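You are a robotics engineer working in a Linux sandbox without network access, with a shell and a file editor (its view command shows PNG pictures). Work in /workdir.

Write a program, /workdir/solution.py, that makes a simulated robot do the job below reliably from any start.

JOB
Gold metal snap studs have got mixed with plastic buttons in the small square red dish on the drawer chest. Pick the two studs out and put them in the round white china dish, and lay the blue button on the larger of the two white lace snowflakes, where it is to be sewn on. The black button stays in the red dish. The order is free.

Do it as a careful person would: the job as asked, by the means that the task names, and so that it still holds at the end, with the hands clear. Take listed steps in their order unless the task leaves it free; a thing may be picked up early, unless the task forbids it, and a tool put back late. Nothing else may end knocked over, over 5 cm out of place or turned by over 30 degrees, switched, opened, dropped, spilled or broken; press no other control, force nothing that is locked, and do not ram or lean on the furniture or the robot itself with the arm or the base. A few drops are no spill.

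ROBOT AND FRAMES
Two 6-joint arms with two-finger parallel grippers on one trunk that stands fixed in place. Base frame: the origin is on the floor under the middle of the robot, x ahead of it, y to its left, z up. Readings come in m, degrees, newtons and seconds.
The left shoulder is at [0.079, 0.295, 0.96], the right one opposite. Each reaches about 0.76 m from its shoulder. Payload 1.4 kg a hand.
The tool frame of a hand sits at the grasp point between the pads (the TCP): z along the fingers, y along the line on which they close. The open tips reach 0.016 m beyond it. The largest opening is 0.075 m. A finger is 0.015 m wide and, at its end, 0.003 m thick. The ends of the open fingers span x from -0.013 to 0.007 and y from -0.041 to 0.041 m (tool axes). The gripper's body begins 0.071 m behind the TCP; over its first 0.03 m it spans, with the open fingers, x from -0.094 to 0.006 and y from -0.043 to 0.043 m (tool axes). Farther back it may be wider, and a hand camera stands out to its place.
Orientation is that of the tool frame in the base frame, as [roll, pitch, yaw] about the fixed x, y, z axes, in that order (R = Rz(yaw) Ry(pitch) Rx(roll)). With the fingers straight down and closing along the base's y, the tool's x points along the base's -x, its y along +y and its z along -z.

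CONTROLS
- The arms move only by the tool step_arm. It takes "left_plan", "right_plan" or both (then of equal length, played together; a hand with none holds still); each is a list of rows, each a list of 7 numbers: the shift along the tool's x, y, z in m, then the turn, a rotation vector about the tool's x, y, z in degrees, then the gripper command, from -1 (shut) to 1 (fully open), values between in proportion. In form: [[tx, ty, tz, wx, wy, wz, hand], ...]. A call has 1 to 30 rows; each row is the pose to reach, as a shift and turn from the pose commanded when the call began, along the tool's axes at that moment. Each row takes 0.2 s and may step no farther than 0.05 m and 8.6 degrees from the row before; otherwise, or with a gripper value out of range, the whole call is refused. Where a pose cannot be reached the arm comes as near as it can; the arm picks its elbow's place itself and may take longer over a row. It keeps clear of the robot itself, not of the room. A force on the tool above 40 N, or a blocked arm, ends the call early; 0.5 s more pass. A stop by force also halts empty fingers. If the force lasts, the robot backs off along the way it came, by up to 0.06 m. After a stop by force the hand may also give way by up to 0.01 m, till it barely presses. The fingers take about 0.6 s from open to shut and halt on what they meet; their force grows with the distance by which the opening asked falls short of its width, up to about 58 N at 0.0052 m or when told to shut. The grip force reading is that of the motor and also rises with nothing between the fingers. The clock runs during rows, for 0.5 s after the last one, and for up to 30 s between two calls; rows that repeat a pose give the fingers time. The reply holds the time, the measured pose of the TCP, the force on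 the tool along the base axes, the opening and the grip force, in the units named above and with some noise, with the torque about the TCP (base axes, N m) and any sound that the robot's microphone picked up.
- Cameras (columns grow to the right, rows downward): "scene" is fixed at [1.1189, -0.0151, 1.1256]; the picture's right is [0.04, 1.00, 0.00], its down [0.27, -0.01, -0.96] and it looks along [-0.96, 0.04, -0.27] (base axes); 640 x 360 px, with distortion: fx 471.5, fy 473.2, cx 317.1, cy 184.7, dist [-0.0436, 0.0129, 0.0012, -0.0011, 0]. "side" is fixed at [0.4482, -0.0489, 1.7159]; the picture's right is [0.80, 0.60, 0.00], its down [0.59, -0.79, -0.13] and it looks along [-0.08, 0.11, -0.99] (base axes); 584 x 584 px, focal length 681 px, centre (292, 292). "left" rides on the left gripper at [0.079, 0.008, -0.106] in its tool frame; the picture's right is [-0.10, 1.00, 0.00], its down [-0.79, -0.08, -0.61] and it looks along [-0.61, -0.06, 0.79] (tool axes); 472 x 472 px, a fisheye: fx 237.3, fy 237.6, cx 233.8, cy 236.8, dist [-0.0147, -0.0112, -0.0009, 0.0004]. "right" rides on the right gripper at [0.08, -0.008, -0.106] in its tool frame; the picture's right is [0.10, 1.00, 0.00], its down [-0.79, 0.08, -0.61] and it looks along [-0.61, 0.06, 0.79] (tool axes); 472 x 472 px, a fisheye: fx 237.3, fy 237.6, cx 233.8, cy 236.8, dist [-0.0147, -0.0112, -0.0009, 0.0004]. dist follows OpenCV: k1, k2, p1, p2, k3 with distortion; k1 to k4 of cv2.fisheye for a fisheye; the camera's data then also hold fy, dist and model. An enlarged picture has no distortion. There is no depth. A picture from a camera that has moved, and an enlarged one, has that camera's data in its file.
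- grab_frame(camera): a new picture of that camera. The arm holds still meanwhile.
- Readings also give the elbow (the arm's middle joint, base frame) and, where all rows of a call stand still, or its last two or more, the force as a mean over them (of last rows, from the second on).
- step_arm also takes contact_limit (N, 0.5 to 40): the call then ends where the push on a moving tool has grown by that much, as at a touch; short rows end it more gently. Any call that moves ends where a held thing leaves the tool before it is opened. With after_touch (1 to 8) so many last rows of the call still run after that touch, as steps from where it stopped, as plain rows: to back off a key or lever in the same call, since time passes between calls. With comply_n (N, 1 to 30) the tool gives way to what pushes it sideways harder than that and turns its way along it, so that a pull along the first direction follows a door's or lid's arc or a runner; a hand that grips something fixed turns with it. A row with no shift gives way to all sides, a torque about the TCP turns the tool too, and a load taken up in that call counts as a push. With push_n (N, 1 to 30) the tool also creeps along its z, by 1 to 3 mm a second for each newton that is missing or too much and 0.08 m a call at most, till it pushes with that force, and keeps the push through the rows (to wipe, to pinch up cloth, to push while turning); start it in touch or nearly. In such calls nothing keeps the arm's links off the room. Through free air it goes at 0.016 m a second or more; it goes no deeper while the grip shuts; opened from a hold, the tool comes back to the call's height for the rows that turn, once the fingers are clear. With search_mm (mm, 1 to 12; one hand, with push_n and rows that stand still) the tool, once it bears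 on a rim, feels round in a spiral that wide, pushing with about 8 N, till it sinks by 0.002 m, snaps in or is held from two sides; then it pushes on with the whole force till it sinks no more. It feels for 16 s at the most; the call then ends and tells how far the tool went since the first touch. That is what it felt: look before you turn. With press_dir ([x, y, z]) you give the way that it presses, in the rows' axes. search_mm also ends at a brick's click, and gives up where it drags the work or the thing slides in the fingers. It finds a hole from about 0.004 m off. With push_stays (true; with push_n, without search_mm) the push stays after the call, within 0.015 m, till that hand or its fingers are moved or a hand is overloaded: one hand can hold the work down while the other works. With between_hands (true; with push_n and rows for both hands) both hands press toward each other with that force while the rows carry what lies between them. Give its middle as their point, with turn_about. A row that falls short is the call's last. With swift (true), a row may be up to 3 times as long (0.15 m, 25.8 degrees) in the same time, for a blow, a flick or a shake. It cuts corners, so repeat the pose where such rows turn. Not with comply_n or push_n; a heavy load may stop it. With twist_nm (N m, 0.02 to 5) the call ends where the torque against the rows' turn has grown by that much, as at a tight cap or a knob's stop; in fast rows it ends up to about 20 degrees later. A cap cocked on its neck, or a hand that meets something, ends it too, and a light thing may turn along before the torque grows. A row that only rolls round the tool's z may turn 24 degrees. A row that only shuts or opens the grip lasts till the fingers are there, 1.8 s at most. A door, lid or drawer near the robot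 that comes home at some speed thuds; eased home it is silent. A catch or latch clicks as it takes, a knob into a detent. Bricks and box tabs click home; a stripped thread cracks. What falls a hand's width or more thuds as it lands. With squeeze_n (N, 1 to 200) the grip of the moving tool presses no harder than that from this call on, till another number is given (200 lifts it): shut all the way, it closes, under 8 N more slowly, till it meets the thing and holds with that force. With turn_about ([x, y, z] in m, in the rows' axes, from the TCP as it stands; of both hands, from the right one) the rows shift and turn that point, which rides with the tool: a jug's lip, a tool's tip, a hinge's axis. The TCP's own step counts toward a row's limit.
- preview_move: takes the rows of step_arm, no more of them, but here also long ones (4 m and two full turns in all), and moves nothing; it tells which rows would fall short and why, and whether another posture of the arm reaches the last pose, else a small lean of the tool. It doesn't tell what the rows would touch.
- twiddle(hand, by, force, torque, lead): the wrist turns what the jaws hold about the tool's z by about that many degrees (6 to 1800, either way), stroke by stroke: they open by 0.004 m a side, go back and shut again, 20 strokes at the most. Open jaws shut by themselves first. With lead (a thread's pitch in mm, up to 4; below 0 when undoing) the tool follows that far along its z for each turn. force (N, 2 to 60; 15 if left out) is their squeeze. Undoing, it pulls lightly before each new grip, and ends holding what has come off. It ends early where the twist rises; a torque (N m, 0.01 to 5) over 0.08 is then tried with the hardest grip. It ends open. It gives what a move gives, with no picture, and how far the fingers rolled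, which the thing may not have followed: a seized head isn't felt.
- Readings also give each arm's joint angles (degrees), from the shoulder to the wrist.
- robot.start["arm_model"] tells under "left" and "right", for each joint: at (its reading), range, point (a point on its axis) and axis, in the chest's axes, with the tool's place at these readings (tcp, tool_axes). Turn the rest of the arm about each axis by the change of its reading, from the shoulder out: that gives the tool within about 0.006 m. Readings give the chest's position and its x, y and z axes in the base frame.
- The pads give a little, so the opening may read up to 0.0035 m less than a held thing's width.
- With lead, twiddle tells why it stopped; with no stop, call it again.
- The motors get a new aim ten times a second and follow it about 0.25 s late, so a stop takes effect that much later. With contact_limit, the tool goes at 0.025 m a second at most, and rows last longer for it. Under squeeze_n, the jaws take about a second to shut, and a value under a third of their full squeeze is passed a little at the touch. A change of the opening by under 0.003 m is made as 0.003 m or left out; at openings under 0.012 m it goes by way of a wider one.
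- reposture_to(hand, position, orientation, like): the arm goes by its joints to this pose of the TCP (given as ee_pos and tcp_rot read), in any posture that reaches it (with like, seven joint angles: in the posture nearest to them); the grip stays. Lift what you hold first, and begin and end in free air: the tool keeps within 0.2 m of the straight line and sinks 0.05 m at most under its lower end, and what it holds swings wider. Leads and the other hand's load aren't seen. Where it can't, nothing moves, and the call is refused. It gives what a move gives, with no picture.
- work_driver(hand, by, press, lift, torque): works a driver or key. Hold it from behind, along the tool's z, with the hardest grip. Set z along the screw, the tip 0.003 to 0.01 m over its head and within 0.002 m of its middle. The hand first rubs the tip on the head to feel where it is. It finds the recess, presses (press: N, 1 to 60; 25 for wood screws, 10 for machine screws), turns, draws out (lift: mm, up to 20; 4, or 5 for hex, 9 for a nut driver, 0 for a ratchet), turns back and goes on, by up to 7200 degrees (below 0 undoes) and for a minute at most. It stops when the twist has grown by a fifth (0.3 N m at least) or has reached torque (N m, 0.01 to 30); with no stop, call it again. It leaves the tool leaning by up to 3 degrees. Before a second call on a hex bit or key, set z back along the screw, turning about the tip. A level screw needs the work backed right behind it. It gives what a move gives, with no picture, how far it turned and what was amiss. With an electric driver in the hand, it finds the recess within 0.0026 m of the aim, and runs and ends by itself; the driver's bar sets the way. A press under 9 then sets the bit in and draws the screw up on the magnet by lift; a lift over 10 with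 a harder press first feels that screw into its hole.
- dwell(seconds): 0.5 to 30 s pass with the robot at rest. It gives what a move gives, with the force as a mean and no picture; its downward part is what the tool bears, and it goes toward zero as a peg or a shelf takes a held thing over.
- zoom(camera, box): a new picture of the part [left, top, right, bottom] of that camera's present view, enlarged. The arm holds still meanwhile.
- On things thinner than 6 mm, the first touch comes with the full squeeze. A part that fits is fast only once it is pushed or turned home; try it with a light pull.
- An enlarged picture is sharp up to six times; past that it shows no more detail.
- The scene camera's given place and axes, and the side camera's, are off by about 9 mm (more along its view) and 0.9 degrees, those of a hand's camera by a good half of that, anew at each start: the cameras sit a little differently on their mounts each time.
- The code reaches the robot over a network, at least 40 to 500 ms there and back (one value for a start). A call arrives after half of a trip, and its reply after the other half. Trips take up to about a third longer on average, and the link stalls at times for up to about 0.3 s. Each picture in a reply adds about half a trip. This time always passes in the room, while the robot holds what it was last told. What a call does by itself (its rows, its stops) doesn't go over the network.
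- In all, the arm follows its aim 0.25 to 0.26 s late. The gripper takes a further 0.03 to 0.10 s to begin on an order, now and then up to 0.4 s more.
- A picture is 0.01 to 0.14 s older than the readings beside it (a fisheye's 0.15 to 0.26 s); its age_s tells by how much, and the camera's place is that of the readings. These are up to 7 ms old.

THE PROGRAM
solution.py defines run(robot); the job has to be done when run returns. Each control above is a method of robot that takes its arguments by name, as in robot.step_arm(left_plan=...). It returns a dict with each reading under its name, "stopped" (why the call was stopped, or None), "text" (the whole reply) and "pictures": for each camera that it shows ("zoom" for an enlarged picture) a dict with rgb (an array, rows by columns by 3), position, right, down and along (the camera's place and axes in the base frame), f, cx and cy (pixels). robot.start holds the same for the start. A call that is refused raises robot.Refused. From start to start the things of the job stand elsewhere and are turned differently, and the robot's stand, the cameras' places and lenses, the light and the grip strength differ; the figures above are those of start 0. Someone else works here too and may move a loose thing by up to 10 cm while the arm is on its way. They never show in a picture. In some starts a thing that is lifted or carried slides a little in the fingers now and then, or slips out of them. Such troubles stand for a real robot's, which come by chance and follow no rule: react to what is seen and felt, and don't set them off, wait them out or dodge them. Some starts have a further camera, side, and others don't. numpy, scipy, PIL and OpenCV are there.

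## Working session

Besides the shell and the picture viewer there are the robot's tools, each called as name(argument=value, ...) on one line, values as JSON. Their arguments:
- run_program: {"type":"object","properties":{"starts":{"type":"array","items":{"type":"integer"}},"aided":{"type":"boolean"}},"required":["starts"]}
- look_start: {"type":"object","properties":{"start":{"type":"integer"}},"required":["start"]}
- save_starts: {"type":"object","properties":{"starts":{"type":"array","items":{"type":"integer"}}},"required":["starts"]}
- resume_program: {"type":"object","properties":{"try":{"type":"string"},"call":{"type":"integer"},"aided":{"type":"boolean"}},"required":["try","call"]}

Start 0 reads:
t: 0.0
left_ee_pos: [0.3307, 0.2147, 0.9881]
left_tcp_rot: [-179.6, 0.1, 179.9]
left_wrist_force: [0.5, -0.2, -0.3]
left_ft_torque: [-0.03, -0.01, 0.0]
left_finger_gap: 0.0749
left_finger_force: 0.0
left_joint angles: [15.0, 11.6, 0.0, 89.9, 78.3, 89.6, 14.9]
left_elbow: [0.1311, 0.281, 1.2191]
right_ee_pos: [0.308, -0.1277, 0.9885]
right_tcp_rot: [179.2, 0.3, -179.9]
right_wrist_force: [0.7, 0.1, 0.4]
right_ft_torque: [0.03, 0.03, -0.04]
right_finger_gap: 0.0749
right_finger_force: 0.0
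right_joint angles: [30.3, 14.1, 0.0, 86.7, 78.5, 89.5, 30.2]
right_elbow: [0.1329, -0.2571, 1.2159]
chest position: [-0.0001, 0.0, 0.9601]
chest axes: [[1.0, -0.0002, 0.0], [0.0002, 1.0, 0.0], [0.0, 0.0, 1.0]]
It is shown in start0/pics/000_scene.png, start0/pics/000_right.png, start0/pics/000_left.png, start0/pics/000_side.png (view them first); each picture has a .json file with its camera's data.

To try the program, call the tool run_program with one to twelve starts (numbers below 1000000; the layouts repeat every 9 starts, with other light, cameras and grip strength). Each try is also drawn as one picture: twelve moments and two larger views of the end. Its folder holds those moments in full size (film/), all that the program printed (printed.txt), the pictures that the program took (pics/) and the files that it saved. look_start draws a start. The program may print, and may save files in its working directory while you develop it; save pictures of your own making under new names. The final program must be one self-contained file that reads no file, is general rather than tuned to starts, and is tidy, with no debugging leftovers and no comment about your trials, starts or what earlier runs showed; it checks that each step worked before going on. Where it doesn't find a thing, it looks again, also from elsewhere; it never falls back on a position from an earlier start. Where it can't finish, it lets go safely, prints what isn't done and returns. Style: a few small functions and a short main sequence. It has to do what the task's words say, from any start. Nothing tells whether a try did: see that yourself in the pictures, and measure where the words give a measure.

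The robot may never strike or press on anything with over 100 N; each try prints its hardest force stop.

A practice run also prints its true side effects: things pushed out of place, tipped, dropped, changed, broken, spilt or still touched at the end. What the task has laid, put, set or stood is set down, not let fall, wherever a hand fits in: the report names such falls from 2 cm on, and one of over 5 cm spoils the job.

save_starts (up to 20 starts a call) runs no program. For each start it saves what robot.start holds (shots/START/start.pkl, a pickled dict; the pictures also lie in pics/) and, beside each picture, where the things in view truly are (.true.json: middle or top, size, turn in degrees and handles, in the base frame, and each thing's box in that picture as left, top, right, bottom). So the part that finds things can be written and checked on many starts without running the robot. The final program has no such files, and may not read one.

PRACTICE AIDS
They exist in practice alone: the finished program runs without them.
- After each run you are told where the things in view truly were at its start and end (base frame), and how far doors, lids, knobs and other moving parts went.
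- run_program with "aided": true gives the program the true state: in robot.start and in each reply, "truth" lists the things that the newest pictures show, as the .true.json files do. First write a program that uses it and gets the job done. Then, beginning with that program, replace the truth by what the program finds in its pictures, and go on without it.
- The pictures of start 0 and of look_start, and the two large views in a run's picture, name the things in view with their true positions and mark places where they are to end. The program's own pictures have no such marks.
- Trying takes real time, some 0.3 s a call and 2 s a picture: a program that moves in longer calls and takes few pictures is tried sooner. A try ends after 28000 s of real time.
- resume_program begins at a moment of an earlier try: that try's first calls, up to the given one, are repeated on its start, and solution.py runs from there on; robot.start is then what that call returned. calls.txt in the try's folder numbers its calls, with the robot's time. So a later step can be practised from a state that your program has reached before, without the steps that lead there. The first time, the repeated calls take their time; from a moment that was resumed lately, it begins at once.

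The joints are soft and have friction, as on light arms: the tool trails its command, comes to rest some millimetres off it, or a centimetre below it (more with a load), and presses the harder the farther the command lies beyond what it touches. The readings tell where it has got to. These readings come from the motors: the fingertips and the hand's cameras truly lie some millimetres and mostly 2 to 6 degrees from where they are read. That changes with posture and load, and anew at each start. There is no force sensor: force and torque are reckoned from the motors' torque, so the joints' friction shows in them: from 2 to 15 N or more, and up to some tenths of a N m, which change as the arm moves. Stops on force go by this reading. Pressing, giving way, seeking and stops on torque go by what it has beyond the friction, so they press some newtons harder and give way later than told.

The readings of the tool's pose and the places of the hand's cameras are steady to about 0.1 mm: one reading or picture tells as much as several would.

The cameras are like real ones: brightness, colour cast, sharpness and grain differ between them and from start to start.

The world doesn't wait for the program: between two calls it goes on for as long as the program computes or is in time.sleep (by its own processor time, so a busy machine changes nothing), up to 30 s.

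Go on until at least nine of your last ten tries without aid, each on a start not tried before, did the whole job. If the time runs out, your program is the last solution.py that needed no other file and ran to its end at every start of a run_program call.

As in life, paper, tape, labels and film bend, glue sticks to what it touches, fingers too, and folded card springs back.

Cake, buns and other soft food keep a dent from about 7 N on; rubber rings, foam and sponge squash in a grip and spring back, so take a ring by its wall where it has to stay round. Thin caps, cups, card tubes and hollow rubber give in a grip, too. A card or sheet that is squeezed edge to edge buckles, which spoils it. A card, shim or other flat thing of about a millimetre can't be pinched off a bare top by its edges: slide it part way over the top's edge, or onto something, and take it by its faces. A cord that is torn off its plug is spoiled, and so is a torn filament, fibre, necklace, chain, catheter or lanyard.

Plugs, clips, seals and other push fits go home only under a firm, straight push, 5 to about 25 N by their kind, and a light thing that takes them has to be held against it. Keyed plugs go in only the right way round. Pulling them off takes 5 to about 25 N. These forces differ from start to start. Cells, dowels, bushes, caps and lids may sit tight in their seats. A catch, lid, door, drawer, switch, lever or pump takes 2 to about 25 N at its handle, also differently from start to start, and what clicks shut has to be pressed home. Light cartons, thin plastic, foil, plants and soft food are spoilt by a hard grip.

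```bash
cd /workdir && ls -laR . | head -50 && for f in start0/pics/*.json; do echo $f; cat $f; echo; done; nproc; python3 -c "import cv2, scipy, numpy; print(cv2.__version__, scipy.__version__, numpy.__version__)"
```

```text
.:
total 16
drwxr-xr-x  4 agent agent 4096 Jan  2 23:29 .
drwxr-xr-x 22 root  root  4096 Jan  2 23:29 ..
drwxr-xr-x  2 agent agent 4096 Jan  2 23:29 pics
drwxr-xr-x  3 agent agent 4096 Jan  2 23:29 start0

./pics:
total 8
drwxr-xr-x 2 agent agent 4096 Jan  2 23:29 .
drwxr-xr-x 4 agent agent 4096 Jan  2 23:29 ..

./start0:
total 12
drwxr-xr-x 3 agent agent 4096 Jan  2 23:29 .
drwxr-xr-x 4 agent agent 4096 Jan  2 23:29 ..
drwxr-xr-x 2 agent agent 4096 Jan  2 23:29 pics

./start0/pics:
total 1612
drwxr-xr-x 2 agent agent   4096 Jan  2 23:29 .
drwxr-xr-x 3 agent agent   4096 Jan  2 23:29 ..
-rw-r--r-- 1 agent agent    276 Jan  1  1970 000_left.json
-rw-r--r-- 1 agent agent 298268 Jan  1  1970 000_left.png
-rw-r--r-- 1 agent agent    277 Jan  1  1970 000_right.json
-rw-r--r-- 1 agent agent 329486 Jan  1  1970 000_right.png
-rw-r--r-- 1 agent agent    276 Jan  1  1970 000_scene.json
-rw-r--r-- 1 agent agent 357345 Jan  1  1970 000_scene.png
-rw-r--r-- 1 agent agent    198 Jan  1  1970 000_side.json
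-rw-r--r-- 1 agent agent 631722 Jan  1  1970 000_side.png
start0/pics/000_left.json
{"position": [0.2512, 0.2235, 1.094], "right": [0.0975, 0.9952, -0.0081], "down": [0.788, -0.0722, 0.6115], "along": [0.6079, -0.0659, -0.7913], "f": 237.3, "cx": 233.8, "cy": 236.8, "fy": 237.6, "dist": [-0.0147, -0.0112, -0.0009, 0.0004], "model": "fisheye", "age_s": 0.233}
start0/pics/000_right.json
{"position": [0.2267, -0.1367, 1.0931], "right": [-0.1002, 0.9949, 0.0126], "down": [0.7848, 0.0712, 0.6156], "along": [0.6117, 0.0715, -0.7879], "f": 237.3, "cx": 233.8, "cy": 236.8, "fy": 237.6, "dist": [-0.0147, -0.0112, -0.0009, 0.0004], "model": "fisheye", "age_s": 0.238}
start0/pics/000_scene.json
{"position": [1.1189, -0.0151, 1.1256], "right": [0.0432, 0.9991, 0.0], "down": [0.2694, -0.0117, -0.9629], "along": [-0.962, 0.0416, -0.2697], "f": 471.5, "cx": 317.1, "cy": 184.7, "fy": 473.2, "dist": [-0.0436, 0.0129, 0.0012, -0.0011, 0], "model": "radial", "age_s": 0.039}
start0/pics/000_side.json
{"position": [0.4482, -0.0489, 1.7159], "right": [0.8018, 0.5976, 0.0], "down": [0.5921, -0.7946, -0.1343], "along": [-0.0802, 0.1077, -0.9909], "f": 681.1, "cx": 292.0, "cy": 292.0, "age_s": 0.039}
2
4.12.0 1.16.1 2.3.5
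```

View /workdir/start0/pics/000_scene.png

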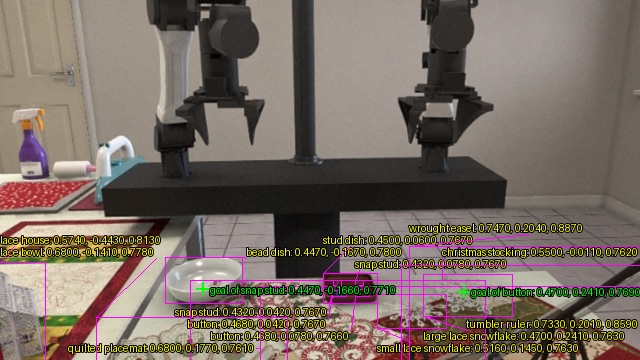

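View /workdir/start0/pics/000_side.png

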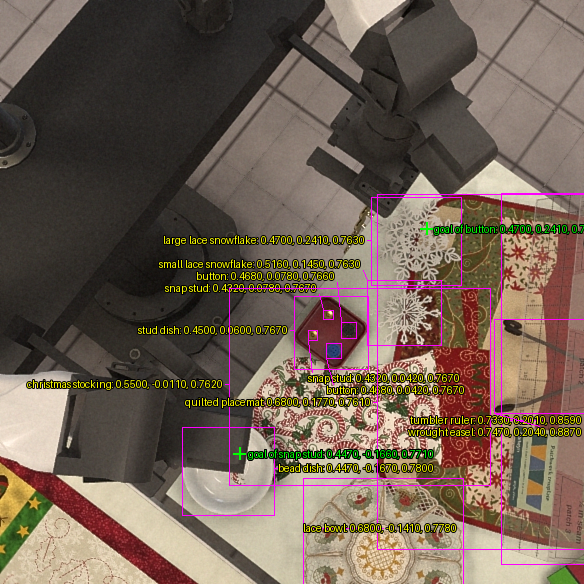

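View /workdir/start0/pics/000_left.png

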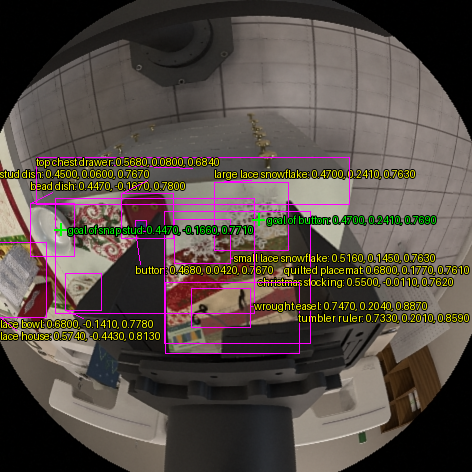

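View /workdir/start0/pics/000_right.png

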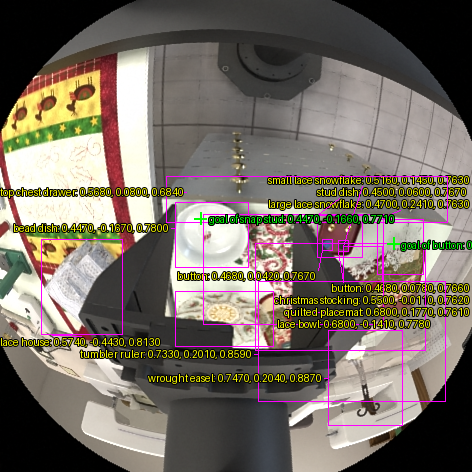

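save_starts(starts=[0,1,2,3,4,5,6,7,8,9,10,11,12,13,14,15,16,17,18,19])

```text
shots/0: start.pkl, pics/000_scene.true.json, pics/000_right.true.json, pics/000_left.true.json, pics/000_side.true.json
shots/1: start.pkl, pics/000_scene.true.json, pics/000_right.true.json, pics/000_left.true.json, pics/000_side.true.json
shots/2: start.pkl, pics/000_scene.true.json, pics/000_right.true.json, pics/000_left.true.json, pics/000_side.true.json
shots/3: start.pkl, pics/000_scene.true.json, pics/000_right.true.json, pics/000_left.true.json, pics/000_side.true.json
shots/4: start.pkl, pics/000_scene.true.json, pics/000_right.true.json, pics/000_left.true.json, pics/000_side.true.json
shots/5: start.pkl, pics/000_scene.true.json, pics/000_right.true.json, pics/000_left.true.json, pics/000_side.true.json
shots/6: start.pkl, pics/000_scene.true.json, pics/000_right.true.json, pics/000_left.true.json, pics/000_side.true.json
shots/7: start.pkl, pics/000_scene.true.json, pics/000_right.true.json, pics/000_left.true.json, pics/000_side.true.json
shots/8: start.pkl, pics/000_scene.true.json, pics/000_right.true.json, pics/000_left.true.json, pics/000_side.true.json
shots/9: start.pkl, pics/000_scene.true.json, pics/000_right.true.json, pics/000_left.true.json, pics/000_side.true.json
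shots/10: start.pkl, pics/000_scene.true.json, pics/000_right.true.json, pics/000_left.true.json, pics/000_side.true.json
shots/11: start.pkl, pics/000_scene.true.json, pics/000_right.true.json, pics/000_left.true.json, pics/000_side.true.json
shots/12: start.pkl, pics/000_scene.true.json, pics/000_right.true.json, pics/000_left.true.json, pics/000_side.true.json
shots/13: start.pkl, pics/000_scene.true.json, pics/000_right.true.json, pics/000_left.true.json, pics/000_side.true.json
shots/14: start.pkl, pics/000_scene.true.json, pics/000_right.true.json, pics/000_left.true.json, pics/000_side.true.json
shots/15: start.pkl, pics/000_scene.true.json, pics/000_right.true.json, pics/000_left.true.json, pics/000_side.true.json
shots/16: start.pkl, pics/000_scene.true.json, pics/000_right.true.json, pics/000_left.true.json, pics/000_side.true.json
shots/17: start.pkl, pics/000_scene.true.json, pics/000_right.true.json, pics/000_left.true.json, pics/000_side.true.json
shots/18: start.pkl, pics/000_scene.true.json, pics/000_right.true.json, pics/000_left.true.json, pics/000_side.true.json
shots/19: start.pkl, pics/000_scene.true.json, pics/000_right.true.json, pics/000_left.true.json, pics/000_side.true.json
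```

```bash
cd /workdir && ls -R shots/0 shots/1; cat shots/0/pics/000_side.true.json; echo; python3 -c "
import pickle
s=pickle.load(open('shots/0/start.pkl','rb'))
for k,v in s.items():
    if k=='pictures':
        for c,p in v.items(): print(c,{a:(b if a!='rgb' else b.shape) for a,b in p.items()})
    else: print(k,v)
"
```

```text
shots/0:
pics
start.pkl

shots/0/pics:
000_left.json
000_left.png
000_left.true.json
000_right.json
000_right.png
000_right.true.json
000_scene.json
000_scene.png
000_scene.true.json
000_side.json
000_side.png
000_side.true.json

shots/1:
pics
start.pkl

shots/1/pics:
000_left.json
000_left.png
000_left.true.json
000_right.json
000_right.png
000_right.true.json
000_scene.json
000_scene.png
000_scene.true.json
000_side.json
000_side.png
000_side.true.json
{"time_s": 0.0, "things": [{"name": "snap stud", "centre": [0.432, 0.078, 0.767], "size": [0.013, 0.013, 0.004], "yaw": -90.0, "tilt": 1, "foot_top_z": [0.764, 0.769], "box": [323, 310, 333, 319]}, {"name": "bead dish", "centre": [0.447, -0.167, 0.78], "size": [0.12, 0.117, 0.037], "yaw": -96.0, "tilt": 2, "foot_top_z": [0.759, 0.8], "box": [182, 427, 274, 515]}, {"name": "snap stud", "centre": [0.432, 0.042, 0.767], "size": [0.013, 0.013, 0.004], "yaw": -90.0, "tilt": 1, "foot_top_z": [0.765, 0.77], "box": [308, 330, 317, 340]}, {"name": "button", "centre": [0.468, 0.042, 0.767], "size": [0.022, 0.021, 0.004], "yaw": -90.0, "tilt": 1, "foot_top_z": [0.765, 0.769], "box": [326, 343, 341, 358]}, {"name": "large lace snowflake", "centre": [0.47, 0.241, 0.763], "size": [0.138, 0.138, 0.002], "yaw": -78.0, "tilt": 0, "foot_top_z": [0.76, 0.767], "box": [371, 197, 461, 285]}, {"name": "button", "centre": [0.468, 0.078, 0.766], "size": [0.022, 0.021, 0.004], "yaw": -90.0, "tilt": 1, "foot_top_z":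 [0.764, 0.768], "box": [341, 322, 356, 338]}, {"name": "stud dish", "centre": [0.45, 0.06, 0.767], "size": [0.08, 0.08, 0.012], "yaw": -90.0, "tilt": 1, "foot_top_z": [0.76, 0.773], "box": [294, 296, 368, 369]}, {"name": "small lace snowflake", "centre": [0.516, 0.145, 0.763], "size": [0.1, 0.087, 0.002], "yaw": -85.0, "tilt": 1, "foot_top_z": [0.76, 0.767], "box": [367, 280, 441, 345]}, {"name": "christmas stocking", "centre": [0.55, -0.011, 0.762], "corners": [[0.731, 0.046, 0.763], [0.58, 0.237, 0.763], [0.416, -0.037, 0.762], [0.462, -0.181, 0.76]], "top_z": 0.769, "own_corners": [[0.562, 0.219, 0.763], [0.433, -0.162, 0.761], [0.731, 0.046, 0.763], [0.643, 0.174, 0.764]], "lies_open": 1.0, "box": [229, 288, 490, 485]}, {"name": "top chest drawer", "centre": [0.568, 0.08, 0.684], "handles": [[0.379, 0.27, 0.71], [0.379, -0.124, 0.71]], "moves": "slides", "axis": [-1.0, 0.0, 0.0], "now": 0.0, "shut_open": [0.0, 0.344]}, {"name": "tumbler ruler", "centre": [0.733, 0.201, 0.859], "size": [0.476, 0.003, 0.186], "yaw": -62.0, "tilt": 37, "foot_top_z": [0.784, 0.935], "box": [501, 193, 584, 564]}, {"name": "quilted placemat", "centre": [0.68, 0.177, 0.761], "corners": [[0.904, 0.045, 0.762], [0.709, 0.433, 0.761], [0.46, 0.303, 0.762], [0.636, -0.065, 0.762]], "top_z": 0.762, "own_corners": [[0.472, 0.325, 0.762], [0.614, -0.054, 0.762], [0.899, 0.032, 0.762], [0.744, 0.41, 0.762]], "lies_open": 1.0, "box": [377, 194, 584, 549]}, {"name": "lace bowl", "centre": [0.68, -0.141, 0.778], "size": [0.217, 0.217, 0.037], "yaw": -78.0, "tilt": 0, "foot_top_z": [0.76, 0.797], "box": [303, 478, 463, 584]}, {"name": "wrought easel", "centre": [0.747, 0.204, 0.887], "size": [0.129, 0.216, 0.252], "yaw": -62.0, "tilt": 0, "foot_top_z": [0.759, 1.014], "box": [494, 319, 584, 413]}, {"name":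 "lace house", "centre": [0.574, -0.443, 0.813], "size": [0.152, 0.122, 0.134], "yaw": -57.0, "tilt": 0, "foot_top_z": [0.747, 0.88]}]}
stopped None
text t: 0.0
left_ee_pos: [0.3307, 0.2147, 0.9881]
left_tcp_rot: [-179.6, 0.1, 179.9]
left_wrist_force: [0.5, -0.2, -0.3]
left_ft_torque: [-0.03, -0.01, 0.0]
left_finger_gap: 0.0749
left_finger_force: 0.0
left_joint angles: [15.0, 11.6, 0.0, 89.9, 78.3, 89.6, 14.9]
left_elbow: [0.1311, 0.281, 1.2191]
right_ee_pos: [0.308, -0.1277, 0.9885]
right_tcp_rot: [179.2, 0.3, -179.9]
right_wrist_force: [0.7, 0.1, 0.4]
right_ft_torque: [0.03, 0.03, -0.04]
right_finger_gap: 0.0749
right_finger_force: 0.0
right_joint angles: [30.3, 14.1, 0.0, 86.7, 78.5, 89.5, 30.2]
right_elbow: [0.1329, -0.2571, 1.2159]
chest position: [-0.0001, 0.0, 0.9601]
chest axes: [[1.0, -0.0002, 0.0], [0.0002, 1.0, 0.0], [0.0, 0.0, 1.0]]
t 0.0
left_ee_pos [0.3307, 0.2147, 0.9881]
left_tcp_rot [-179.6, 0.1, 179.9]
left_wrist_force [0.5, -0.2, -0.3]
left_ft_torque [-0.03, -0.01, 0.0]
left_finger_gap 0.0749
left_finger_force 0.0
left_joint angles [15.0, 11.6, 0.0, 89.9, 78.3, 89.6, 14.9]
left_elbow [0.1311, 0.281, 1.2191]
right_ee_pos [0.308, -0.1277, 0.9885]
right_tcp_rot [179.2, 0.3, -179.9]
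right_wrist_force [0.7, 0.1, 0.4]
right_ft_torque [0.03, 0.03, -0.04]
right_finger_gap 0.0749
right_finger_force 0.0
right_joint angles [30.3, 14.1, 0.0, 86.7, 78.5, 89.5, 30.2]
right_elbow [0.1329, -0.2571, 1.2159]
chest position [-0.0001, 0.0, 0.9601]
chest axes [[1.0, -0.0002, 0.0], [0.0002, 1.0, 0.0], [0.0, 0.0, 1.0]]
scene {'position': array([ 1.1189, -0.0151,  1.1256]), 'right': array([0.0432, 0.9991, 0.    ]), 'down': array([ 0.2694, -0.0117, -0.9629]), 'along': array([-0.962 ,  0.0416, -0.2697]), 'f': 471.5, 'cx': 317.1, 'cy': 184.7, 'fy': 473.2, 'dist': array([-0.0436,  0.0129,  0.0012, -0.0011,  0.    ]), 'model': 'radial', 'age_s': 0.039, 'rgb': (360, 640, 3)}
right {'position': array([ 0.2267, -0.1367,  1.0931]), 'right': array([-0.1002,  0.9949,  0.0126]), 'down': array([0.7848, 0.0712, 0.6156]), 'along': array([ 0.6117,  0.0715, -0.7879]), 'f': 237.3, 'cx': 233.8, 'cy': 236.8, 'fy': 237.6, 'dist': array([-0.0147, -0.0112, -0.0009,  0.0004]), 'model': 'fisheye', 'age_s': 0.238, 'rgb': (472, 472, 3)}
left {'position': array([0.2512, 0.2235, 1.094 ]), 'right': array([ 0.0975,  0.9952, -0.0081]), 'down': array([ 0.788 , -0.0722,  0.6115]), 'along': array([ 0.6079, -0.0659, -0.7913]), 'f': 237.3, 'cx': 233.8, 'cy': 236.8, 'fy': 237.6, 'dist': array([-0.0147, -0.0112, -0.0009,  0.0004]), 'model': 'fisheye', 'age_s': 0.233, 'rgb': (472, 472, 3)}
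side {'position': array([ 0.4482, -0.0489,  1.7159]), 'right': array([0.8018, 0.5976, 0.    ]), 'down': array([ 0.5921, -0.7946, -0.1343]), 'along': array([-0.0802,  0.1077, -0.9909]), 'f': 681.1, 'cx': 292.0, 'cy': 292.0, 'age_s': 0.039, 'rgb': (584, 584, 3)}
arm_model {'left': {'at': [14.96, 11.64, 0.0, 89.86, 78.33, 89.61, 14.91], 'range': [[-148.0, 173.0], [-88.0, 118.0], [0.0, 0.0], [2.0, 175.0], [-88.0, 88.0], [2.0, 178.0], [-118.0, 118.0]], 'point': [[0.06, 0.3, -0.0409], [0.0793, 0.2948, 0.0], [0.0793, 0.2948, 0.0], [0.1308, 0.2811, 0.2586], [0.3743, 0.216, 0.2685], [0.4127, 0.2057, 0.1946], [0.3745, 0.2157, 0.1592]], 'axis': [[0.0, 0.0, -1.0], [0.2582, 0.9661, 0.0], [0.0, 0.0, 0.0], [0.2582, 0.9661, 0.0], [0.2582, 0.9661, 0.0], [0.9661, -0.2582, 0.0029], [-0.001, 0.0074, 1.0]], 'slides': [False, False, False, False, False, False, False], 'tcp': [0.3307, 0.2147, 0.0282], 'tool_axes': [[-1.0, 0.0009, -0.001], [0.0009, 1.0, -0.0074], [0.001, -0.0074, -1.0]]}, 'right': {'at': [30.32, 14.11, 0.0, 86.68, 78.53, 89.52, 30.21], 'range': [[-148.0, 173.0], [-88.0, 118.0], [0.0, 0.0], [2.0, 175.0], [-88.0, 88.0], [2.0, 178.0], [-118.0, 118.0]], 'point': [[0.06, -0.3, -0.0409], [0.0773, -0.2899, 0.0], [0.0773, -0.2899, 0.0], [0.1328, -0.2574, 0.256], [0.3503, -0.1302, 0.2691], [0.3851, -0.1098, 0.1956], [0.3512, -0.1293, 0.1598]], 'axis': [[0.0, 0.0, 1.0], [-0.5049, 0.8632, 0.0], [0.0, 0.0, 0.0], [-0.5049, 0.8632, 0.0], [-0.5049, 0.8632, 0.0], [-0.8631, -0.5048, -0.0119], [0.006, 0.0133, -0.9999]], 'slides': [False, False, False, False, False, False, False], 'tcp': [0.308, -0.1277, 0.0286], 'tool_axes': [[-1.0, -0.0019, -0.0061], [-0.002, 0.9999, 0.0133], [0.006, 0.0133, -0.9999]]}}
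```

```bash
cd /workdir && mkdir -p dev && cat > dev/truth.py <<'E'
import json,glob,pickle,sys
def truth(s):
    out=[];seen=set()
    for f in sorted(glob.glob(f'/workdir/shots/{s}/pics/*.true.json')):
        for t in json.load(open(f))['things']:
            k=(t['name'],tuple(t['centre']))
            if k not in seen: seen.add(k); out.append(t)
    return out
if __name__=='__main__':
  for s in range(int(sys.argv[1]),int(sys.argv[2])):
    st=pickle.load(open(f'/workdir/shots/{s}/start.pkl','rb'))
    print('==',s,list(st['pictures']),st['left_ee_pos'],st['right_ee_pos'],st['chest position'], st['pictures']['scene']['position'], st['pictures'].get('side',{}).get('position'))
    for t in sorted(truth(s),key=lambda t:t['name']):
        if t['name'] in('top chest drawer',): print('   ',t['name'],t['centre'],t['handles']);continue
        print('   ',t['name'],t['centre'],t.get('size'),t.get('yaw'),t.get('tilt'),t.get('foot_top_z'))
E
python3 dev/truth.py 0 11
```

```text
== 0 ['scene', 'right', 'left', 'side'] [0.3307, 0.2147, 0.9881] [0.308, -0.1277, 0.9885] [-0.0001, 0.0, 0.9601] [ 1.1189 -0.0151  1.1256] [ 0.4482 -0.0489  1.7159]
    bead dish [0.447, -0.167, 0.78] [0.12, 0.117, 0.037] -96.0 2 [0.759, 0.8]
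    button [0.468, 0.042, 0.767] [0.022, 0.021, 0.004] -90.0 1 [0.765, 0.769]
    button [0.468, 0.078, 0.766] [0.022, 0.021, 0.004] -90.0 1 [0.764, 0.768]
    christmas stocking [0.55, -0.011, 0.762] None None None None
    lace bowl [0.68, -0.141, 0.778] [0.217, 0.217, 0.037] -78.0 0 [0.76, 0.797]
    lace house [0.574, -0.443, 0.813] [0.152, 0.122, 0.134] -57.0 0 [0.747, 0.88]
    large lace snowflake [0.47, 0.241, 0.763] [0.138, 0.138, 0.002] -78.0 0 [0.76, 0.767]
    quilted placemat [0.68, 0.177, 0.761] None None None None
    small lace snowflake [0.516, 0.145, 0.763] [0.1, 0.087, 0.002] -85.0 1 [0.76, 0.767]
    snap stud [0.432, 0.078, 0.767] [0.013, 0.013, 0.004] -90.0 1 [0.764, 0.769]
    snap stud [0.432, 0.042, 0.767] [0.013, 0.013, 0.004] -90.0 1 [0.765, 0.77]
    stud dish [0.45, 0.06, 0.767] [0.08, 0.08, 0.012] -90.0 1 [0.76, 0.773]
    top chest drawer [0.568, 0.08, 0.684] [[0.379, 0.27, 0.71], [0.379, -0.124, 0.71]]
    tumbler ruler [0.733, 0.201, 0.859] [0.476, 0.003, 0.186] -62.0 37 [0.784, 0.935]
    wrought easel [0.747, 0.204, 0.887] [0.129, 0.216, 0.252] -62.0 0 [0.759, 1.014]
== 1 ['scene', 'right', 'left', 'side'] [0.3063, 0.1285, 0.9879] [0.3145, -0.1118, 0.9882] [-0.0, -0.0, 0.96] [0.7955 0.1819 1.5778] [ 0.5685 -0.1337  2.0593]
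    bead dish [0.46, -0.198, 0.78] [0.12, 0.117, 0.037] 158.0 0 [0.762, 0.798]
    button [0.468, -0.008, 0.767] [0.022, 0.021, 0.004] -90.0 1 [0.765, 0.769]
    button [0.468, 0.028, 0.766] [0.022, 0.021, 0.004] -90.0 1 [0.764, 0.768]
    christmas stocking [0.55, -0.061, 0.762] None None None None
    lace bowl [0.68, -0.191, 0.778] [0.217, 0.217, 0.037] -78.0 0 [0.76, 0.797]
    large lace snowflake [0.47, 0.191, 0.763] [0.138, 0.138, 0.002] -78.0 0 [0.76, 0.767]
    quilted placemat [0.68, 0.127, 0.761] None None None None
    small lace snowflake [0.516, 0.095, 0.763] [0.1, 0.087, 0.002] -85.0 1 [0.76, 0.767]
    snap stud [0.432, 0.028, 0.767] [0.013, 0.013, 0.004] -90.0 1 [0.764, 0.769]
    snap stud [0.432, -0.008, 0.767] [0.013, 0.013, 0.004] -90.0 1 [0.765, 0.77]
    stud dish [0.45, 0.01, 0.767] [0.08, 0.08, 0.012] -90.0 1 [0.76, 0.773]
    top chest drawer [0.568, 0.03, 0.684] [[0.379, 0.22, 0.71], [0.379, -0.174, 0.71]]
    tumbler ruler [0.733, 0.151, 0.859] [0.476, 0.003, 0.186] -62.0 37 [0.784, 0.935]
== 2 ['scene', 'right', 'left', 'side'] [0.2973, 0.152, 0.9884] [0.2999, -0.1445, 0.9881] [0.0, -0.0, 0.96] [ 1.093  -0.019   1.0617] [ 0.6826 -0.2378  1.9993]
    bead dish [0.408, -0.201, 0.78] [0.12, 0.117, 0.037] 67.0 0 [0.761, 0.799]
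    button [0.418, -0.008, 0.767] [0.022, 0.021, 0.004] -90.0 1 [0.765, 0.769]
    button [0.418, 0.028, 0.766] [0.022, 0.021, 0.004] -90.0 1 [0.764, 0.768]
    christmas stocking [0.5, -0.061, 0.762] None None None None
    lace bowl [0.63, -0.191, 0.778] [0.217, 0.217, 0.037] -78.0 0 [0.76, 0.797]
    large lace snowflake [0.42, 0.191, 0.763] [0.138, 0.138, 0.002] -78.0 0 [0.76, 0.767]
    quilted placemat [0.63, 0.127, 0.761] None None None None
    small lace snowflake [0.466, 0.095, 0.763] [0.1, 0.087, 0.002] -85.0 1 [0.76, 0.767]
    snap stud [0.382, 0.028, 0.767] [0.013, 0.013, 0.004] -90.0 1 [0.764, 0.769]
    snap stud [0.382, -0.008, 0.767] [0.013, 0.013, 0.004] -90.0 1 [0.765, 0.77]
    stud dish [0.4, 0.01, 0.767] [0.08, 0.08, 0.012] -90.0 1 [0.76, 0.773]
    top chest drawer [0.518, 0.03, 0.684] [[0.329, 0.22, 0.71], [0.329, -0.174, 0.71]]
    tumbler ruler [0.683, 0.151, 0.859] [0.476, 0.003, 0.186] -62.0 37 [0.784, 0.935]
    wrought easel [0.697, 0.154, 0.887] [0.129, 0.216, 0.252] -62.0 0 [0.759, 1.014]
== 3 ['scene', 'right', 'left', 'side'] [0.3037, 0.1346, 0.9876] [0.3138, -0.1148, 0.9882] [-0.0001, 0.0001, 0.96] [ 0.935  -0.0541  1.4649] [0.4988 0.2848 2.0248]
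    bead dish [0.448, -0.206, 0.78] [0.12, 0.117, 0.037] -4.0 1 [0.76, 0.799]
    button [0.468, -0.008, 0.767] [0.022, 0.021, 0.004] -90.0 1 [0.765, 0.769]
    button [0.468, 0.028, 0.766] [0.022, 0.021, 0.004] -90.0 1 [0.764, 0.768]
    christmas stocking [0.55, -0.06, 0.762] None None None None
    lace bowl [0.68, -0.191, 0.778] [0.217, 0.217, 0.037] -78.0 0 [0.76, 0.797]
    large lace snowflake [0.47, 0.191, 0.763] [0.138, 0.138, 0.002] -78.0 0 [0.76, 0.767]
    quilted placemat [0.68, 0.127, 0.761] None None None None
    small lace snowflake [0.516, 0.095, 0.763] [0.1, 0.087, 0.002] -85.0 1 [0.76, 0.767]
    snap stud [0.432, 0.028, 0.767] [0.013, 0.013, 0.004] -90.0 1 [0.764, 0.769]
    snap stud [0.432, -0.008, 0.767] [0.013, 0.013, 0.004] -90.0 1 [0.765, 0.77]
    stud dish [0.45, 0.01, 0.767] [0.08, 0.08, 0.012] -90.0 1 [0.76, 0.773]
    top chest drawer [0.568, 0.03, 0.684] [[0.379, 0.22, 0.71], [0.379, -0.174, 0.71]]
    tumbler ruler [0.733, 0.151, 0.859] [0.476, 0.003, 0.186] -62.0 37 [0.784, 0.935]
== 4 ['scene', 'right', 'left', 'side'] [0.3121, 0.1169, 0.9886] [0.2782, -0.184, 1.0255] [0.0001, -0.0, 0.9603] [ 0.8615 -0.253   1.5195] [0.6426 0.3107 1.9838]
    bead dish [0.473, -0.259, 0.78] [0.12, 0.117, 0.037] -176.0 4 [0.756, 0.804]
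    button [0.468, -0.058, 0.767] [0.022, 0.021, 0.004] -90.0 1 [0.765, 0.769]
    button [0.468, -0.022, 0.766] [0.022, 0.021, 0.004] -90.0 1 [0.764, 0.768]
    christmas stocking [0.55, -0.111, 0.762] None None None None
    large lace snowflake [0.47, 0.141, 0.763] [0.138, 0.138, 0.002] -78.0 0 [0.76, 0.767]
    quilted placemat [0.68, 0.077, 0.761] None None None None
    small lace snowflake [0.516, 0.045, 0.763] [0.1, 0.087, 0.002] -85.0 1 [0.76, 0.767]
    snap stud [0.432, -0.022, 0.767] [0.013, 0.013, 0.004] -90.0 1 [0.764, 0.769]
    snap stud [0.432, -0.058, 0.767] [0.013, 0.013, 0.004] -90.0 1 [0.765, 0.77]
    stud dish [0.45, -0.04, 0.767] [0.08, 0.08, 0.012] -90.0 1 [0.76, 0.773]
    top chest drawer [0.568, -0.02, 0.684] [[0.379, 0.17, 0.71], [0.379, -0.224, 0.71]]
    tumbler ruler [0.733, 0.101, 0.859] [0.476, 0.003, 0.186] -62.0 37 [0.784, 0.935]
== 5 ['scene', 'right', 'left', 'side'] [0.2538, 0.0978, 1.0231] [0.3021, -0.1461, 1.0234] [-0.0001, 0.0002, 0.96] [0.9701 0.1491 1.413 ] [ 0.4631 -0.0035  1.7213]
    bead dish [0.462, -0.196, 0.78] [0.12, 0.117, 0.037] 99.0 0 [0.761, 0.798]
    button [0.468, -0.008, 0.767] [0.022, 0.021, 0.004] -90.0 1 [0.765, 0.769]
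    button [0.468, 0.028, 0.766] [0.022, 0.021, 0.004] -90.0 1 [0.764, 0.768]
    christmas stocking [0.55, -0.061, 0.762] None None None None
    large lace snowflake [0.47, 0.191, 0.763] [0.138, 0.138, 0.002] -78.0 0 [0.76, 0.767]
    small lace snowflake [0.516, 0.095, 0.763] [0.1, 0.087, 0.002] -85.0 1 [0.76, 0.767]
    snap stud [0.432, 0.028, 0.767] [0.013, 0.013, 0.004] -90.0 1 [0.764, 0.769]
    snap stud [0.432, -0.008, 0.767] [0.013, 0.013, 0.004] -90.0 1 [0.765, 0.77]
    stud dish [0.45, 0.01, 0.767] [0.08, 0.08, 0.012] -90.0 1 [0.76, 0.773]
== 6 ['scene', 'right', 'left', 'side'] [0.2606, 0.0802, 0.9885] [0.3144, -0.111, 0.9885] [-0.0, 0.0, 0.96] [ 0.9244 -0.2249  1.4807] [0.3803 0.0771 1.7409]
    bead dish [0.456, -0.233, 0.779] [0.12, 0.117, 0.037] 114.0 2 [0.759, 0.8]
    button [0.468, -0.008, 0.767] [0.022, 0.021, 0.004] -90.0 1 [0.765, 0.769]
    button [0.468, 0.028, 0.766] [0.022, 0.021, 0.004] -90.0 1 [0.764, 0.768]
    christmas stocking [0.55, -0.06, 0.762] None None None None
    lace bowl [0.68, -0.191, 0.778] [0.217, 0.217, 0.037] -78.0 0 [0.76, 0.797]
    large lace snowflake [0.47, 0.191, 0.763] [0.138, 0.138, 0.002] -78.0 0 [0.76, 0.767]
    small lace snowflake [0.516, 0.095, 0.763] [0.1, 0.087, 0.002] -85.0 1 [0.76, 0.767]
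    snap stud [0.432, 0.028, 0.767] [0.013, 0.013, 0.004] -90.0 1 [0.764, 0.769]
    snap stud [0.432, -0.008, 0.767] [0.013, 0.013, 0.004] -90.0 1 [0.765, 0.77]
    stud dish [0.45, 0.01, 0.767] [0.08, 0.08, 0.012] -90.0 1 [0.76, 0.773]
    top chest drawer [0.568, 0.03, 0.684] [[0.379, 0.22, 0.71], [0.379, -0.174, 0.71]]
== 7 ['scene', 'right', 'left', 'side'] [0.2652, 0.0684, 1.0156] [0.2944, -0.1589, 0.9882] [0.0001, 0.0, 0.9602] [ 0.8139 -0.1647  1.5475] [0.5017 0.1552 2.0478]
    bead dish [0.412, -0.277, 0.779] [0.12, 0.117, 0.037] 5.0 3 [0.758, 0.801]
    button [0.418, -0.058, 0.767] [0.022, 0.021, 0.004] -90.0 1 [0.765, 0.769]
    button [0.418, -0.022, 0.766] [0.022, 0.021, 0.004] -90.0 1 [0.764, 0.768]
    christmas stocking [0.5, -0.111, 0.762] None None None None
    lace bowl [0.63, -0.241, 0.778] [0.217, 0.217, 0.037] -78.0 0 [0.76, 0.797]
    large lace snowflake [0.42, 0.141, 0.763] [0.138, 0.138, 0.002] -78.0 0 [0.76, 0.767]
    quilted placemat [0.63, 0.077, 0.761] None None None None
    small lace snowflake [0.466, 0.045, 0.763] [0.1, 0.087, 0.002] -85.0 1 [0.76, 0.767]
    snap stud [0.382, -0.022, 0.767] [0.013, 0.013, 0.004] -90.0 1 [0.764, 0.769]
    snap stud [0.382, -0.058, 0.767] [0.013, 0.013, 0.004] -90.0 1 [0.765, 0.77]
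    stud dish [0.4, -0.04, 0.767] [0.08, 0.08, 0.012] -90.0 1 [0.76, 0.773]
    top chest drawer [0.518, -0.02, 0.684] [[0.329, 0.17, 0.71], [0.329, -0.224, 0.71]]
    tumbler ruler [0.683, 0.101, 0.859] [0.476, 0.003, 0.186] -62.0 37 [0.784, 0.935]
== 8 ['scene', 'right', 'left', 'side'] [0.2593, 0.0803, 0.9883] [0.3334, -0.2118, 0.9881] [0.0002, -0.0002, 0.9598] [0.9739 0.0922 1.4094] [0.5075 0.1232 2.0537]
    bead dish [0.464, -0.243, 0.78] [0.12, 0.117, 0.037] -82.0 0 [0.761, 0.798]
    button [0.468, -0.058, 0.766] [0.022, 0.021, 0.004] -90.0 1 [0.765, 0.768]
    button [0.468, -0.022, 0.766] [0.022, 0.021, 0.004] -90.0 1 [0.764, 0.768]
    christmas stocking [0.55, -0.111, 0.762] None None None None
    lace bowl [0.68, -0.241, 0.778] [0.217, 0.217, 0.037] -78.0 0 [0.76, 0.797]
    large lace snowflake [0.47, 0.141, 0.763] [0.138, 0.138, 0.002] -78.0 0 [0.76, 0.767]
    small lace snowflake [0.516, 0.045, 0.763] [0.1, 0.087, 0.002] -85.0 1 [0.76, 0.767]
    snap stud [0.432, -0.022, 0.766] [0.013, 0.013, 0.004] -90.0 1 [0.764, 0.769]
    snap stud [0.432, -0.058, 0.767] [0.013, 0.013, 0.004] -90.0 1 [0.764, 0.769]
    stud dish [0.45, -0.04, 0.766] [0.08, 0.08, 0.012] -90.0 1 [0.76, 0.773]
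    top chest drawer [0.568, -0.02, 0.684] [[0.379, 0.17, 0.71], [0.379, -0.224, 0.71]]
== 9 ['scene', 'right', 'left', 'side'] [0.3014, 0.1407, 0.9883] [0.2633, -0.0755, 0.9883] [-0.0002, 0.0001, 0.96] [ 0.7977 -0.0762  1.5824] [0.4667 0.2552 2.05  ]
    bead dish [0.447, -0.167, 0.78] [0.12, 0.117, 0.037] -96.0 2 [0.759, 0.8]
    button [0.468, 0.042, 0.766] [0.022, 0.021, 0.004] -90.0 1 [0.765, 0.768]
    button [0.468, 0.078, 0.766] [0.022, 0.021, 0.004] -90.0 1 [0.764, 0.768]
    christmas stocking [0.55, -0.01, 0.762] None None None None
    large lace snowflake [0.47, 0.241, 0.763] [0.138, 0.138, 0.002] -78.0 0 [0.76, 0.767]
    quilted placemat [0.68, 0.177, 0.761] None None None None
    small lace snowflake [0.516, 0.146, 0.763] [0.1, 0.087, 0.002] -85.0 1 [0.76, 0.767]
    snap stud [0.432, 0.078, 0.766] [0.013, 0.013, 0.004] -90.0 1 [0.764, 0.769]
    snap stud [0.432, 0.042, 0.767] [0.013, 0.013, 0.004] -90.0 1 [0.764, 0.769]
    stud dish [0.45, 0.06, 0.766] [0.08, 0.08, 0.012] -90.0 1 [0.76, 0.773]
    top chest drawer [0.568, 0.08, 0.684] [[0.379, 0.27, 0.71], [0.379, -0.123, 0.71]]
== 10 ['scene', 'right', 'left', 'side'] [0.297, 0.1517, 0.9877] [0.3081, -0.1283, 0.9881] [0.0001, -0.0002, 0.9599] [ 1.122  -0.0845  1.1435] [ 0.5926 -0.0963  1.6956]
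    bead dish [0.46, -0.198, 0.78] [0.12, 0.117, 0.037] 158.0 0 [0.762, 0.798]
    button [0.468, -0.008, 0.767] [0.022, 0.021, 0.004] -90.0 1 [0.765, 0.769]
    button [0.468, 0.028, 0.766] [0.022, 0.021, 0.004] -90.0 1 [0.764, 0.768]
    christmas stocking [0.55, -0.061, 0.762] None None None None
    lace bowl [0.68, -0.191, 0.778] [0.217, 0.217, 0.037] -78.0 0 [0.76, 0.797]
    large lace snowflake [0.47, 0.191, 0.763] [0.138, 0.138, 0.002] -78.0 0 [0.76, 0.767]
    small lace snowflake [0.516, 0.095, 0.763] [0.1, 0.087, 0.002] -85.0 1 [0.76, 0.767]
    snap stud [0.432, 0.028, 0.767] [0.013, 0.013, 0.004] -90.0 1 [0.764, 0.769]
    snap stud [0.432, -0.008, 0.767] [0.013, 0.013, 0.004] -90.0 1 [0.765, 0.77]
    stud dish [0.45, 0.01, 0.767] [0.08, 0.08, 0.012] -90.0 1 [0.76, 0.773]
    top chest drawer [0.568, 0.03, 0.684] [[0.379, 0.22, 0.71], [0.379, -0.174, 0.71]]
```

```bash
cd /workdir && cat > dev/mont.py <<'E'
import pickle,numpy as np,cv2,sys
cam=sys.argv[1]; ss=range(int(sys.argv[2]),int(sys.argv[3]))
ims=[]
for s in ss:
    st=pickle.load(open(f'/workdir/shots/{s}/start.pkl','rb'))
    im=st['pictures'][cam]['rgb'][...,::-1].copy()
    cv2.putText(im,str(s),(10,30),0,1,(0,255,255),2)
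    ims.append(im)
h=max(i.shape[0] for i in ims);w=max(i.shape[1] for i in ims)
ims=[cv2.copyMakeBorder(i,0,h-i.shape[0],0,w-i.shape[1],0) for i in ims]
while len(ims)%3: ims.append(ims[0]*0)
cv2.imwrite(f'/workdir/dev/m_{cam}.png',np.vstack([np.hstack(ims[i:i+3]) for i in range(0,len(ims),3)]))
E
for c in side scene left right; do python3 dev/mont.py $c 0 9; done
```

```text
(no output)
```

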